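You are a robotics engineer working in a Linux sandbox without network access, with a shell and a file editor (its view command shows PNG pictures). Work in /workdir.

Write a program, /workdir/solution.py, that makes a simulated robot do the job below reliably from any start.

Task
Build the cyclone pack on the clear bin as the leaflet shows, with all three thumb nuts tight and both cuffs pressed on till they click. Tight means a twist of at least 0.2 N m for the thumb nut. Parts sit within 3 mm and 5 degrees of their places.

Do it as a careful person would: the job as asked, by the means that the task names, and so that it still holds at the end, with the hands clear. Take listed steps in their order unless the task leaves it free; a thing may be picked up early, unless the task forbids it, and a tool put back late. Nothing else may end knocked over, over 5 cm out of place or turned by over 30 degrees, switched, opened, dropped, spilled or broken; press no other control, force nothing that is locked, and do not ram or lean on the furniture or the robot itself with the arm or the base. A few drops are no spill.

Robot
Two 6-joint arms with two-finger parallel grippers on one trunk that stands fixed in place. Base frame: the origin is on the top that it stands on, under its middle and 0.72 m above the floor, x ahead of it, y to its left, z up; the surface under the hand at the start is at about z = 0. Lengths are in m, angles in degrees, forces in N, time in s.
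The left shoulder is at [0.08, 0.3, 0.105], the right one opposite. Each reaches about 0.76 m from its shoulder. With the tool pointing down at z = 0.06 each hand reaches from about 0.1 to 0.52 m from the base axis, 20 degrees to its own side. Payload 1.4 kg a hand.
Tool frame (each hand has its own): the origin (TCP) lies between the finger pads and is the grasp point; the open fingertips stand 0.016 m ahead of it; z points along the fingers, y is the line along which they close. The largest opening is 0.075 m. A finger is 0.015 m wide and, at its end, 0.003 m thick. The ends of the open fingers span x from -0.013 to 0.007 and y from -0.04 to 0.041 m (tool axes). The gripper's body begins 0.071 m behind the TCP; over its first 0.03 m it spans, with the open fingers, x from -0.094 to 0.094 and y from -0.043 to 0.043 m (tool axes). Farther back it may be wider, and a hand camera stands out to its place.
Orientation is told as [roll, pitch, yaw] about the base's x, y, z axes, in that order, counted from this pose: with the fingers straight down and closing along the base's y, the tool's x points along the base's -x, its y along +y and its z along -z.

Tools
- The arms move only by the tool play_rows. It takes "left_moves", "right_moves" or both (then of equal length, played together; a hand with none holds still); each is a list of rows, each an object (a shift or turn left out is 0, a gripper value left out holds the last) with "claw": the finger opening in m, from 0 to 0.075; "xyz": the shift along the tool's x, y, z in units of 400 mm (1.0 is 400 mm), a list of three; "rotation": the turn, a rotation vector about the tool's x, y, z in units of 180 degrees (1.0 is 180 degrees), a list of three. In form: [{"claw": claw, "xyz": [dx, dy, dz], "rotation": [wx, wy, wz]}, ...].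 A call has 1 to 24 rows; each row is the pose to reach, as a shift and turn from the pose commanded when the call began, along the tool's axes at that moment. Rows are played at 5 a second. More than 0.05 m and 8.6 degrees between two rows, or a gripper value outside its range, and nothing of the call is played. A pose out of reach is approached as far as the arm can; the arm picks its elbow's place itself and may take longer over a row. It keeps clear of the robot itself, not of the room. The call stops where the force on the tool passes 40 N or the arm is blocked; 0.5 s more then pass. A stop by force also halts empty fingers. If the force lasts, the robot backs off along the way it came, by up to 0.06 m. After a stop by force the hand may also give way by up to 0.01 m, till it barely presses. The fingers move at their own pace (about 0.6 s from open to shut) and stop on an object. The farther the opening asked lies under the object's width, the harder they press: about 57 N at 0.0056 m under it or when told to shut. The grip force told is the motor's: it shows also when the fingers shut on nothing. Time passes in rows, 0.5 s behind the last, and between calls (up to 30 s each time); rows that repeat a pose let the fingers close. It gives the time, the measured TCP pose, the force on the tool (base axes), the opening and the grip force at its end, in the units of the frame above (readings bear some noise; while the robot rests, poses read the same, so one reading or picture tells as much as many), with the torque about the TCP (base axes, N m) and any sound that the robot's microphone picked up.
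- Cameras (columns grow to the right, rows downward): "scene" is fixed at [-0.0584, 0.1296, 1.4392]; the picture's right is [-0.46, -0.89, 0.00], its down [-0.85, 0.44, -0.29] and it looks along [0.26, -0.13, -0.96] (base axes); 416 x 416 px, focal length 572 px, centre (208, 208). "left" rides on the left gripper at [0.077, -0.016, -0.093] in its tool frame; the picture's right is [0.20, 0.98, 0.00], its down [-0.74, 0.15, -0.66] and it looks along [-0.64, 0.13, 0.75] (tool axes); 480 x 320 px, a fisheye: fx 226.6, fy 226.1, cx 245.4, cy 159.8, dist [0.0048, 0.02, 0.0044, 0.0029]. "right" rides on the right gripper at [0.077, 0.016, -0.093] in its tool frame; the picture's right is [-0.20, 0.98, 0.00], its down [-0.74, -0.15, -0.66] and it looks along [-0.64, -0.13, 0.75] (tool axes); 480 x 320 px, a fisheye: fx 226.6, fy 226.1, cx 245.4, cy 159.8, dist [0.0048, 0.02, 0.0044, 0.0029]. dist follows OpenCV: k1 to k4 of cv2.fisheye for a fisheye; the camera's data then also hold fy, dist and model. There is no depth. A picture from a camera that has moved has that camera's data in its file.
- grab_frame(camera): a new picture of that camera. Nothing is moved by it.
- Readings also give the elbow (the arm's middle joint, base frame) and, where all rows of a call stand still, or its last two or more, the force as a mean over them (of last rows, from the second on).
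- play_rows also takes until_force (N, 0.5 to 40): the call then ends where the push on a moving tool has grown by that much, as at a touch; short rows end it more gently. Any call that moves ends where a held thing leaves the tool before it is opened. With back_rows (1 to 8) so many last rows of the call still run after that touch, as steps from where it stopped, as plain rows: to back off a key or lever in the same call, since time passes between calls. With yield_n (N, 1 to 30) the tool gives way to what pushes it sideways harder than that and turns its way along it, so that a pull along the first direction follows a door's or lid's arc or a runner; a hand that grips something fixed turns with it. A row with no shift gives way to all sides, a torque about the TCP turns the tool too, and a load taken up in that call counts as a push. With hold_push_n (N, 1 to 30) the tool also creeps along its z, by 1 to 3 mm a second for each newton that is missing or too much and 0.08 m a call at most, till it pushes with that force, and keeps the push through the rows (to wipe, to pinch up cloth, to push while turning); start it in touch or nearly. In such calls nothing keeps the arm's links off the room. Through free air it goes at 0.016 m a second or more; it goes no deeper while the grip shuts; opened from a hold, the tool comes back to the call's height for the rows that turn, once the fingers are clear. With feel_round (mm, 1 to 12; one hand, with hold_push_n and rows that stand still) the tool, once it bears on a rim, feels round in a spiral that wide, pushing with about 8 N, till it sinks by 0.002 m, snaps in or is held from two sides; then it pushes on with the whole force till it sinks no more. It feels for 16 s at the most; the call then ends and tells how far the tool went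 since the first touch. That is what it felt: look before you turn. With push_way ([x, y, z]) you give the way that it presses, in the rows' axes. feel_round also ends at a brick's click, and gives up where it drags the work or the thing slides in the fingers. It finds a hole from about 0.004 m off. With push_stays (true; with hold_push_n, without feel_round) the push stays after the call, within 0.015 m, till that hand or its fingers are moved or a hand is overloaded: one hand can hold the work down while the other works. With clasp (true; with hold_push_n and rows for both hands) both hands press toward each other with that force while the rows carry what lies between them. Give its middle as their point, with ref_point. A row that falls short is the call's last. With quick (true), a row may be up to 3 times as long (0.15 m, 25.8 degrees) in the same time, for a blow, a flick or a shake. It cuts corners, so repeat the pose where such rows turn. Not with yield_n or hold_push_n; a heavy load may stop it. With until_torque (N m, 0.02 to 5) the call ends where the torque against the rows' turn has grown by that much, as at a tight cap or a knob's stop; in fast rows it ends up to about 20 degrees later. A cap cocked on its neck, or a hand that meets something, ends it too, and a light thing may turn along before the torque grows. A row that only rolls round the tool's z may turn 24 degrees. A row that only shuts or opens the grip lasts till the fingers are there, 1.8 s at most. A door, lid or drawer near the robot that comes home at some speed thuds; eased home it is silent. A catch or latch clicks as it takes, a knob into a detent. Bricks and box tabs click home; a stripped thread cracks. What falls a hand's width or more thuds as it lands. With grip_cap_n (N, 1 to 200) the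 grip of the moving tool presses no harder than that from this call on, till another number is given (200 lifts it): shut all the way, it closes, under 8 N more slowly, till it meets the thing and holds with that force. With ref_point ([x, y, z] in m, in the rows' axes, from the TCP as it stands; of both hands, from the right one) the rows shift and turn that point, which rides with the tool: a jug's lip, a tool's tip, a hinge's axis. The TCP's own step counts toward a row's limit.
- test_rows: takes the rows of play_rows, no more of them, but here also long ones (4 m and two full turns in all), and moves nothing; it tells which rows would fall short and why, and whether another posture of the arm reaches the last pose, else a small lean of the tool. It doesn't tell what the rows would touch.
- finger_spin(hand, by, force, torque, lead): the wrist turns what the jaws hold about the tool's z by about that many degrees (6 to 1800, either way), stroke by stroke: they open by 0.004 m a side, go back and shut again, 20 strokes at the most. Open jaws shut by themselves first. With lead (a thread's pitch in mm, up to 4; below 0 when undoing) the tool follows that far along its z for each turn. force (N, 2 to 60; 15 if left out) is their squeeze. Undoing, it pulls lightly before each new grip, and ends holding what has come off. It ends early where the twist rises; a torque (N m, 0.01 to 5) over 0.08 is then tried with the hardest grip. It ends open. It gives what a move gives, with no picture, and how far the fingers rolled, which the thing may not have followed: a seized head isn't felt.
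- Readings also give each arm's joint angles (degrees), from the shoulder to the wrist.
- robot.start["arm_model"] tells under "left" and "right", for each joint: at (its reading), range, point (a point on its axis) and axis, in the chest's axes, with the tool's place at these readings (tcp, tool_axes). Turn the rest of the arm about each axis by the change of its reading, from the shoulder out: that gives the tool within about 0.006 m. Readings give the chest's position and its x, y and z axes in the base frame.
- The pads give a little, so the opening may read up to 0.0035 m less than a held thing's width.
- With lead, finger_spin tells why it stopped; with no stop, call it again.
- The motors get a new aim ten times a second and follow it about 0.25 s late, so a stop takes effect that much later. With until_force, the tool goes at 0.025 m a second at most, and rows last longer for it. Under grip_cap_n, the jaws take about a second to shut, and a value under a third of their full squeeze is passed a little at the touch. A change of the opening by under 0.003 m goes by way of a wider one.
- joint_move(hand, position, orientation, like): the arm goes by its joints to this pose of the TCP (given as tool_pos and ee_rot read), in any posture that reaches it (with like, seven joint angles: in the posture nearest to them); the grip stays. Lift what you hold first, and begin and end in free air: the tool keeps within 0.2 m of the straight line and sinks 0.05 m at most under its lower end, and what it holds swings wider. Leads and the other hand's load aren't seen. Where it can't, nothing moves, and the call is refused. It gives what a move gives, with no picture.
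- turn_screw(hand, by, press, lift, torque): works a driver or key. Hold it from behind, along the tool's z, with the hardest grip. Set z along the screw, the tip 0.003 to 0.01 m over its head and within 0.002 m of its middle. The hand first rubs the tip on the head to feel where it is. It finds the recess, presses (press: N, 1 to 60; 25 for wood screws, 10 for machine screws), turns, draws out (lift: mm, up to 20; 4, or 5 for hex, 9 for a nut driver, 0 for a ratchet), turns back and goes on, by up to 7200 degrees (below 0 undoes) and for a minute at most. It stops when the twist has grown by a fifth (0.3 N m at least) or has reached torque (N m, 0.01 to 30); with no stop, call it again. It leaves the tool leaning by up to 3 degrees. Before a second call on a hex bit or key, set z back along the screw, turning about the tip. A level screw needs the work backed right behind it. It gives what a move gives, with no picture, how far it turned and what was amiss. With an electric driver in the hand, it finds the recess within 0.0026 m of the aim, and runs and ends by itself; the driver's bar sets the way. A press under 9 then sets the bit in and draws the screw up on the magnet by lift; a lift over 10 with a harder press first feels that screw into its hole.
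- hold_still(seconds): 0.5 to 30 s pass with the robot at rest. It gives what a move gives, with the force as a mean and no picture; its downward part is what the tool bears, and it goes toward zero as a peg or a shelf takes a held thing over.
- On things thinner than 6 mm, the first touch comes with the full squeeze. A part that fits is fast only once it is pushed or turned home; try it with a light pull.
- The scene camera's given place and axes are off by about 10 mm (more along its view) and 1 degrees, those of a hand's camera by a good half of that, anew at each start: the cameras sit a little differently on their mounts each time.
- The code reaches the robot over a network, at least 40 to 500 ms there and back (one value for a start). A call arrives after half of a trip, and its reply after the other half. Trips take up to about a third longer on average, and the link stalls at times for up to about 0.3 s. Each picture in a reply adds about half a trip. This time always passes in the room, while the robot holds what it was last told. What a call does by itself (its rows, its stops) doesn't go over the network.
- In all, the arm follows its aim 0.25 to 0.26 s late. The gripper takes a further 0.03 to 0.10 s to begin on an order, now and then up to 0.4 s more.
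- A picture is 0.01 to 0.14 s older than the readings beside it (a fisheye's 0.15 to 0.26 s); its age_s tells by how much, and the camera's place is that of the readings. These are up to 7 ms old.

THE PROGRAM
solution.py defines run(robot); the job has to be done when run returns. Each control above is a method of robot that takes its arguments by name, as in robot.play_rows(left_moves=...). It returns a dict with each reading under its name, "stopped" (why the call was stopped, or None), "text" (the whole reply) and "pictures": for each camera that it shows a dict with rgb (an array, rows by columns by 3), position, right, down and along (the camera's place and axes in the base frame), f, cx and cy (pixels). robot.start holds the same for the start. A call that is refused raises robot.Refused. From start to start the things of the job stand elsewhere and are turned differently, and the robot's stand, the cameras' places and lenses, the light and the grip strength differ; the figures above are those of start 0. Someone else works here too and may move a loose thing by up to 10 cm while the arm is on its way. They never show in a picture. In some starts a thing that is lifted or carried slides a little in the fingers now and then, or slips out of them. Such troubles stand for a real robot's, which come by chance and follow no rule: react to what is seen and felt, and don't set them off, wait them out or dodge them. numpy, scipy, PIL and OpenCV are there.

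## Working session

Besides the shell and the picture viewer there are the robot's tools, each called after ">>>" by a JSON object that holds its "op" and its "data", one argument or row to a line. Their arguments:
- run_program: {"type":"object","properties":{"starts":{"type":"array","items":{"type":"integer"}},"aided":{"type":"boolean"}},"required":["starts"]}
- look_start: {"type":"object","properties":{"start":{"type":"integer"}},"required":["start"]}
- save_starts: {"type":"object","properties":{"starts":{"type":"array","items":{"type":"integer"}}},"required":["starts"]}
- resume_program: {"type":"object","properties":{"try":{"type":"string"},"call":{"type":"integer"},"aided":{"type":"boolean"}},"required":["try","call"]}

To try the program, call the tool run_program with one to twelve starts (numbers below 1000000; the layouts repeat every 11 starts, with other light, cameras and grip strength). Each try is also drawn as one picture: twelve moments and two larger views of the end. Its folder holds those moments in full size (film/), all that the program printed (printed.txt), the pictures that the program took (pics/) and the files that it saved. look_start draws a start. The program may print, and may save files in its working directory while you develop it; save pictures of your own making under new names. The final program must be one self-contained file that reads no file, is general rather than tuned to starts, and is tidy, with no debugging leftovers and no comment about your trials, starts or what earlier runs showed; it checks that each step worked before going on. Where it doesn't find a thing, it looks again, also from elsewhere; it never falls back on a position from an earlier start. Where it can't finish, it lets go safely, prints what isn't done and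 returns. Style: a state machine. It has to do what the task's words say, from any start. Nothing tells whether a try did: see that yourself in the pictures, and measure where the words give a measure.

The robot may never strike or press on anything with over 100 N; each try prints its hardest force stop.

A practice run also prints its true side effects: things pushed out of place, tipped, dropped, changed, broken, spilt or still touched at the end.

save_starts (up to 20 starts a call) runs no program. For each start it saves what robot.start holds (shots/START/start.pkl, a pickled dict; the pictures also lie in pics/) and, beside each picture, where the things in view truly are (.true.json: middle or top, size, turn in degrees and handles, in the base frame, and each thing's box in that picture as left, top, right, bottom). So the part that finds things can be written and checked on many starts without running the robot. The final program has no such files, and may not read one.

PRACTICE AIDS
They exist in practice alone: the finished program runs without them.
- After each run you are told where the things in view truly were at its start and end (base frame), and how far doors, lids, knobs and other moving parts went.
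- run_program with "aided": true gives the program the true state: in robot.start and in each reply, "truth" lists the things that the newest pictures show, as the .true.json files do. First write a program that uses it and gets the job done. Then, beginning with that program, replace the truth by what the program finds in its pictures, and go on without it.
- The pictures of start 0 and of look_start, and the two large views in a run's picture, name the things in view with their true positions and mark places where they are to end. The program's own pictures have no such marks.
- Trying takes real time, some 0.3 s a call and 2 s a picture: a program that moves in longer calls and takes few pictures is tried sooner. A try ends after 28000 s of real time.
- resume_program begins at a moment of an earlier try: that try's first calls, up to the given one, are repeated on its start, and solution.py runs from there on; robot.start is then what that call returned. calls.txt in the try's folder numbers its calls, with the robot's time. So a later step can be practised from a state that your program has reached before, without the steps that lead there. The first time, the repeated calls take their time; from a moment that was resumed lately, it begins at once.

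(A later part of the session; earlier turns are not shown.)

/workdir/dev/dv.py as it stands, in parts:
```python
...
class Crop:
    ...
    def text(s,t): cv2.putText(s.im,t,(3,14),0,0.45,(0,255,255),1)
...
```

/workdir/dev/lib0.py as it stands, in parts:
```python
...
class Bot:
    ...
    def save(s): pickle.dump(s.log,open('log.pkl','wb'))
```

View /workdir/v/final030.png

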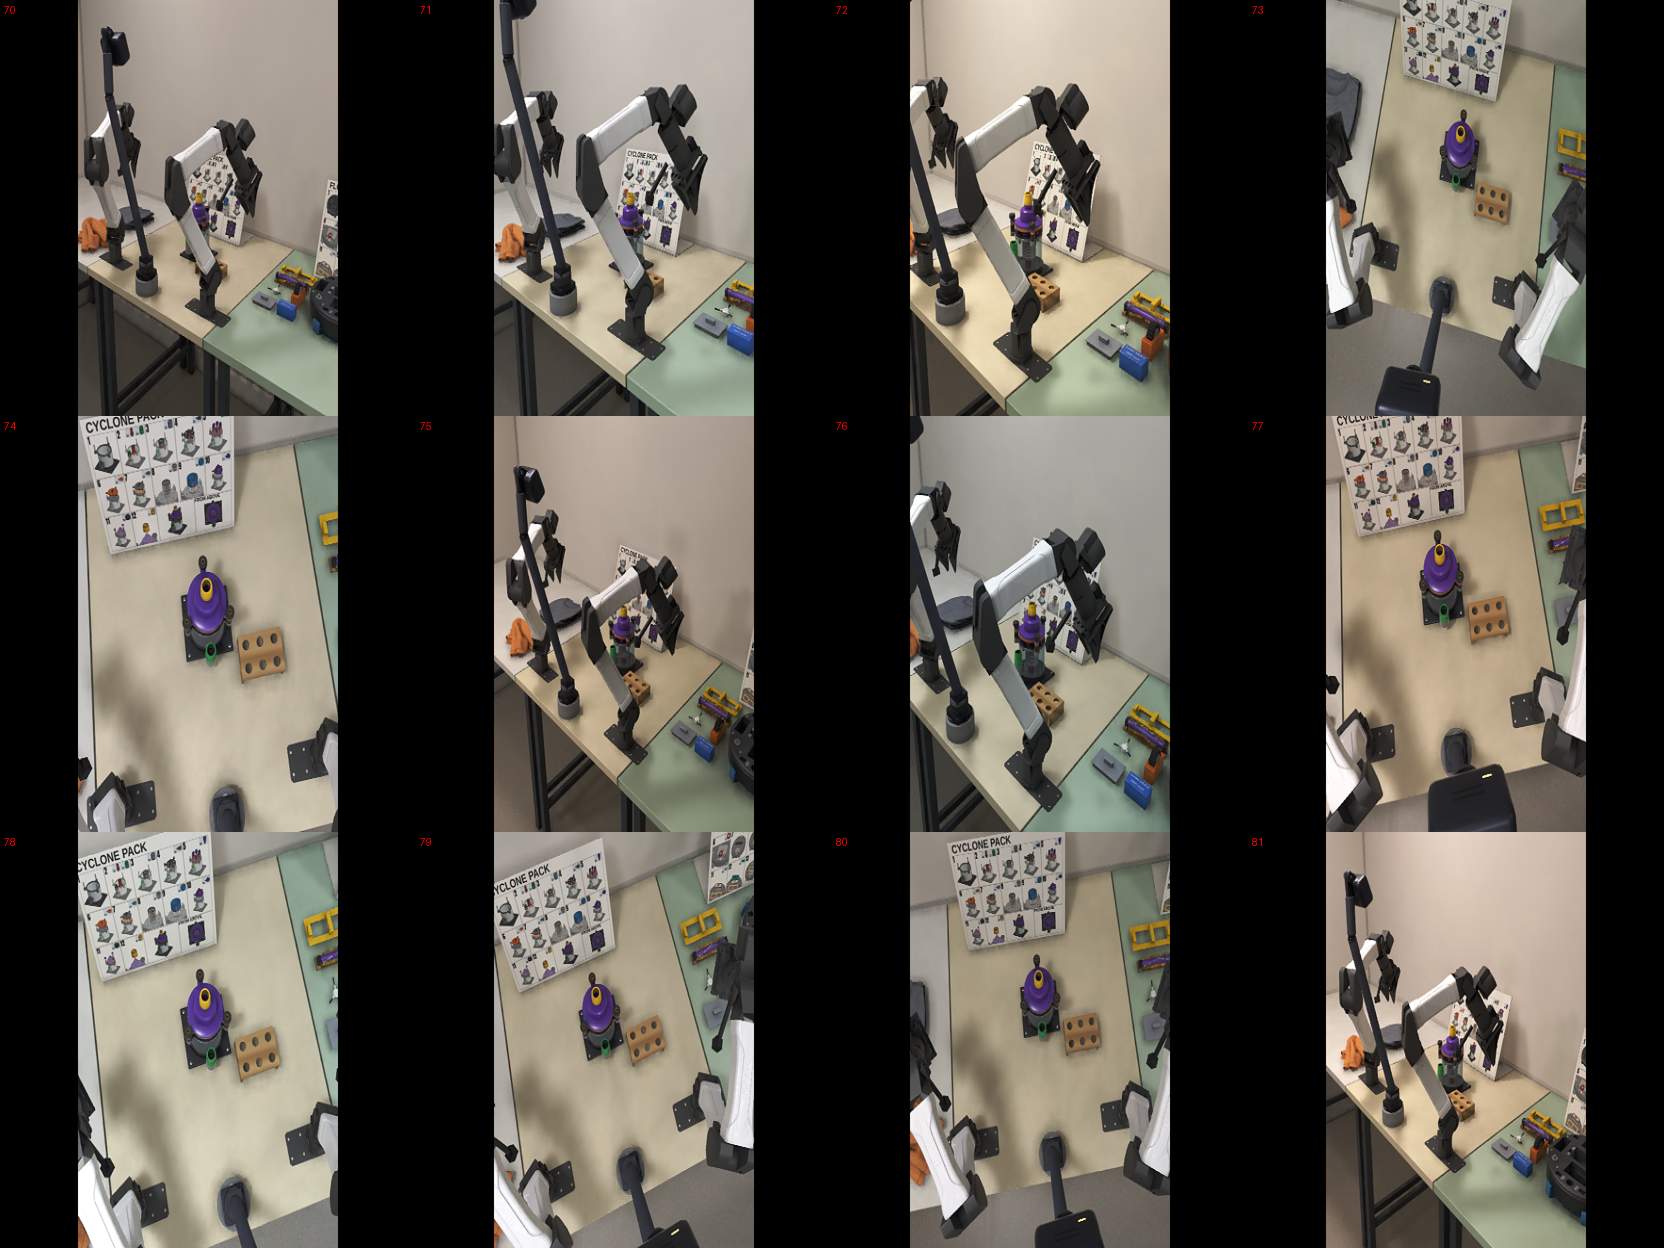

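```bash
cd /workdir; sed -n 925,1010p runs/030_start77/calls.txt | tr '\n' ';'; echo; ls runs/030_start77/pics | grep png | sort -n | tail -40 | tr '\n' ' '
```

```text
925 1642.6 s play_rows;926 1644.1 s play_rows;927 1648.4 s play_rows;928 1649.8 s play_rows;929 1654.1 s play_rows;930 1655.6 s play_rows;931 1659.9 s play_rows;932 1661.3 s play_rows;933 1665.7 s play_rows;934 1667.1 s play_rows;935 1671.9 s play_rows;936 1673.4 s play_rows;937 1674.6 s play_rows;938 1675.7 s joint_move;939 1675.9 s test_rows;940 1679.7 s play_rows;941 1680.6 s play_rows;942 1680.7 s grab_frame;943 1683.3 s play_rows;944 1684.5 s play_rows;945 1686.0 s play_rows;946 1687.2 s play_rows;947 1688.5 s play_rows;948 1689.8 s play_rows;949 1691.0 s play_rows;950 1692.2 s play_rows;951 1693.5 s play_rows;952 1694.9 s play_rows;953 1696.2 s play_rows;954 1716.7 s test_rows;955 1721.3 s play_rows;956 1721.6 s test_rows;957 1726.5 s play_rows;958 1727.3 s play_rows;959 1727.5 s grab_frame;960 1729.2 s play_rows;961 1730.8 s play_rows;962 1732.0 s play_rows;963 1733.3 s play_rows;964 1734.7 s play_rows;965 1736.8 s play_rows;966 1737.6 s play_rows;967 1737.8 s grab_frame;968 1738.5 s test_rows;969 1744.0 s play_rows;970 1745.7 s play_rows;971 1746.5 s play_rows;972 1746.7 s grab_frame;973 1748.1 s play_rows;974 1749.5 s play_rows;975 1750.7 s play_rows;976 1751.5 s play_rows;977 1752.8 s play_rows;978 1754.4 s play_rows;979 1757.9 s joint_move;980 1758.0 s test_rows;981 1760.3 s play_rows;982 1761.1 s play_rows;983 1761.3 s grab_frame;984 1762.8 s play_rows;985 1764.5 s play_rows;986 1765.8 s play_rows;987 1767.0 s play_rows;988 1768.3 s play_rows;989 1769.7 s play_rows;990 1771.8 s play_rows;991 1772.6 s play_rows;992 1772.7 s grab_frame;993 1773.6 s test_rows;994 1777.2 s play_rows;995 1778.1 s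 play_rows;996 1778.3 s grab_frame;997 1780.3 s play_rows;998 1781.2 s play_rows;999 1781.4 s grab_frame;1000 1783.0 s play_rows;1001 1784.2 s play_rows;1002 1785.5 s play_rows;1003 1786.8 s play_rows;1004 1788.1 s play_rows;1005 1789.4 s play_rows;1006 1790.4 s play_rows;1007 1791.6 s play_rows;1008 1792.6 s play_rows;1009 1793.5 s play_rows;1010 1793.6 s grab_frame;
677_right.png 681_right.png 688_right.png 693_right.png 710_right.png 714_right.png 725_right.png 729_right.png 747_right.png 753_left.png 760_left.png 764_left.png 767_left.png 781_left.png 785_left.png 875_left.png 890_right.png 897_right.png 901_right.png 904_right.png 915_right.png 919_right.png 1005_right.png 1022_left.png 1031_left.png 1036_left.png 1047_left.png 1056_left.png 1060_left.png 1063_left.png 1074_left.png 1084_left.png 1090_right.png 1258_right.png 1277_right.png 1291_left.png 1306_right.png 1312_right.png 1317_right.png 1330_right.png 
```

```bash
cd /workdir; ls runs/030_start76/pics | grep png | sort -n | sed -n 60,125p | tr '\n' ' '; echo; python3 - <<'EOF'
import glob,re,os
from PIL import Image, ImageDraw
def sheet(s,names,out,cols=5):
    W=Image.new('RGB',(cols*360,240*((len(names)+cols-1)//cols)))
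    for k,n in enumerate(names):
        im=Image.open(f'runs/030_start{s}/pics/{n}').convert('RGB').resize((360,240)); ImageDraw.Draw(im).text((4,4),n,fill=(255,0,0))
        W.paste(im,((k%cols)*360,(k//cols)*240))
    W.save(out)
def pics(s): return sorted([os.path.basename(f) for f in glob.glob(f'runs/030_start{s}/pics/*.png')],key=lambda n:int(n.split('_')[0]))
p=pics(77); i=p.index('1022_left.png'); sheet(77,p[i:i+6],'v/s77.png',3)
p=pics(76); sheet(76,p[80:110],'v/s76.png',5)
EOF
```

```text
293_left.png 300_left.png 304_left.png 307_left.png 325_left.png 330_left.png 338_left.png 342_left.png 345_left.png 360_left.png 367_right.png 375_right.png 379_right.png 382_right.png 396_right.png 401_right.png 410_right.png 414_right.png 417_right.png 430_right.png 434_right.png 442_right.png 446_right.png 450_right.png 468_right.png 477_left.png 490_right.png 495_right.png 500_right.png 505_right.png 509_right.png 513_right.png 518_right.png 528_right.png 534_right.png 539_right.png 554_left.png 561_left.png 565_left.png 568_left.png 585_left.png 590_left.png 597_left.png 601_left.png 614_left.png 620_right.png 628_right.png 632_right.png 635_right.png 649_right.png 653_right.png 661_right.png 665_right.png 680_right.png 684_right.png 691_right.png 695_right.png 713_right.png 717_right.png 724_right.png 729_right.png 747_right.png 753_left.png 760_left.png 764_left.png 767_left.png 
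```

View /workdir/v/s76.png

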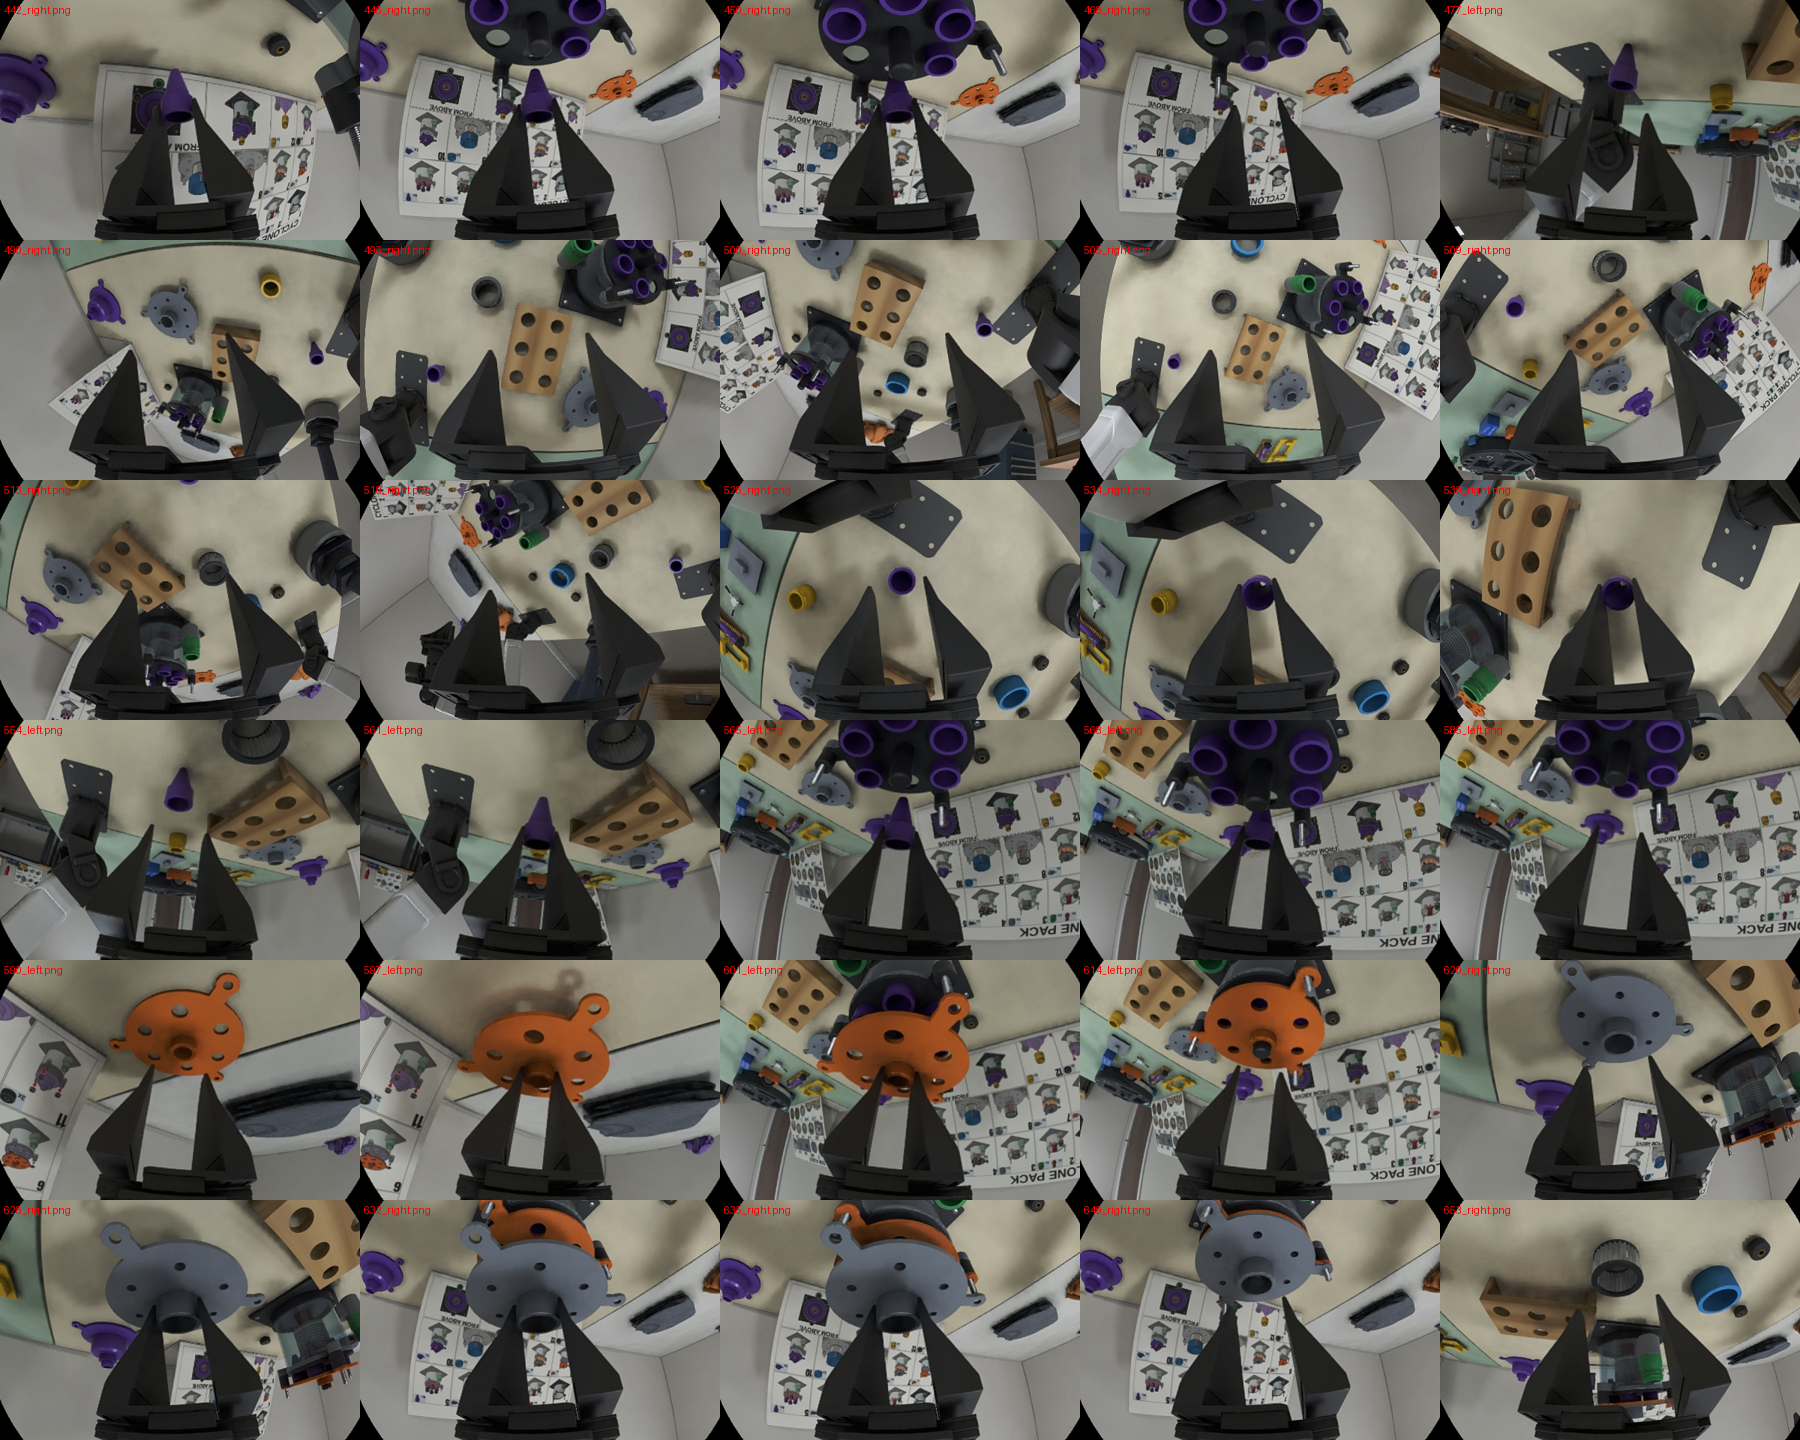

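View /workdir/v/s77.png

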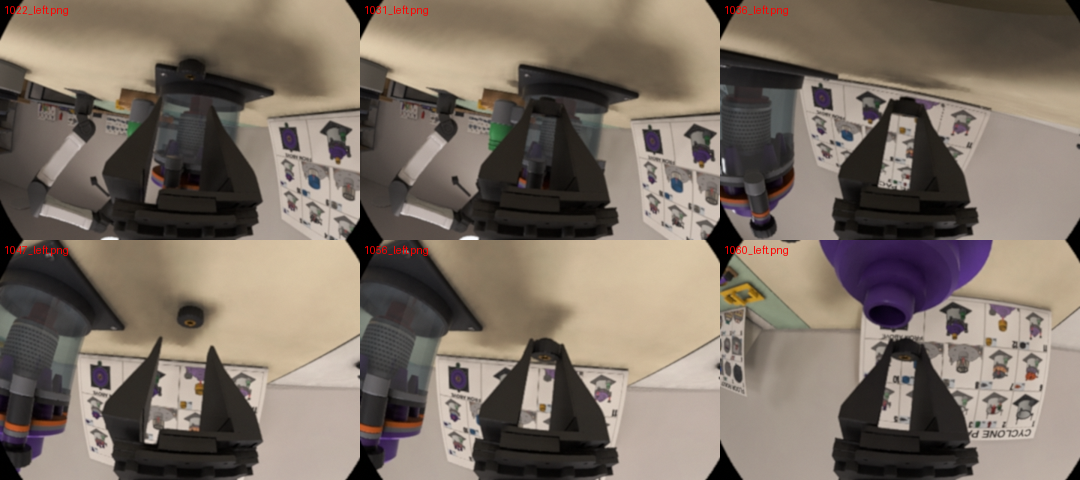

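```bash
cd /workdir; cmp solution.py runs/030_start81/solution.py && echo "same as tested"; cat runs/030_start*/printed.txt | grep -v "^Done" | sed 's/[0-9.]\+ N m/X/; s/[0-9]\+ mm/X/' | sort | uniq -c | sort -rn; cat runs/030_start*/printed.txt | grep -o "twist of [0-9.]*" | sort | sed -n '1p;$p'
```

```text
same as tested
     60 The nut took a twist of X.
     12 The cyclone pack is built.
      6 Setback: the thumb nut needs a new grip.
      5 The mesh shroud sticks X above its seat.
      5 Setback: the purple cone needs a new grip.
      2 The thumb nut sticks X above its seat.
      2 Setback: the red dust tube is not where it was.
      2 Setback: the purple cone is not where it was.
      2 Setback: the mesh shroud is not where it was.
      2 Setback: the grey vortex plate is not where it was.
      1 The yellow outlet cuff sticks X above its seat.
      1 The orange gasket sticks X above its seat.
      1 Setback: the yellow outlet cuff needs a new grip.
      1 Setback: the thumb nut is not where it was.
      1 Setback: the green inlet cuff needs a new grip.
      1 Setback: the fingers did not get hold of the purple cone.
twist of 0.46
twist of 0.68
```

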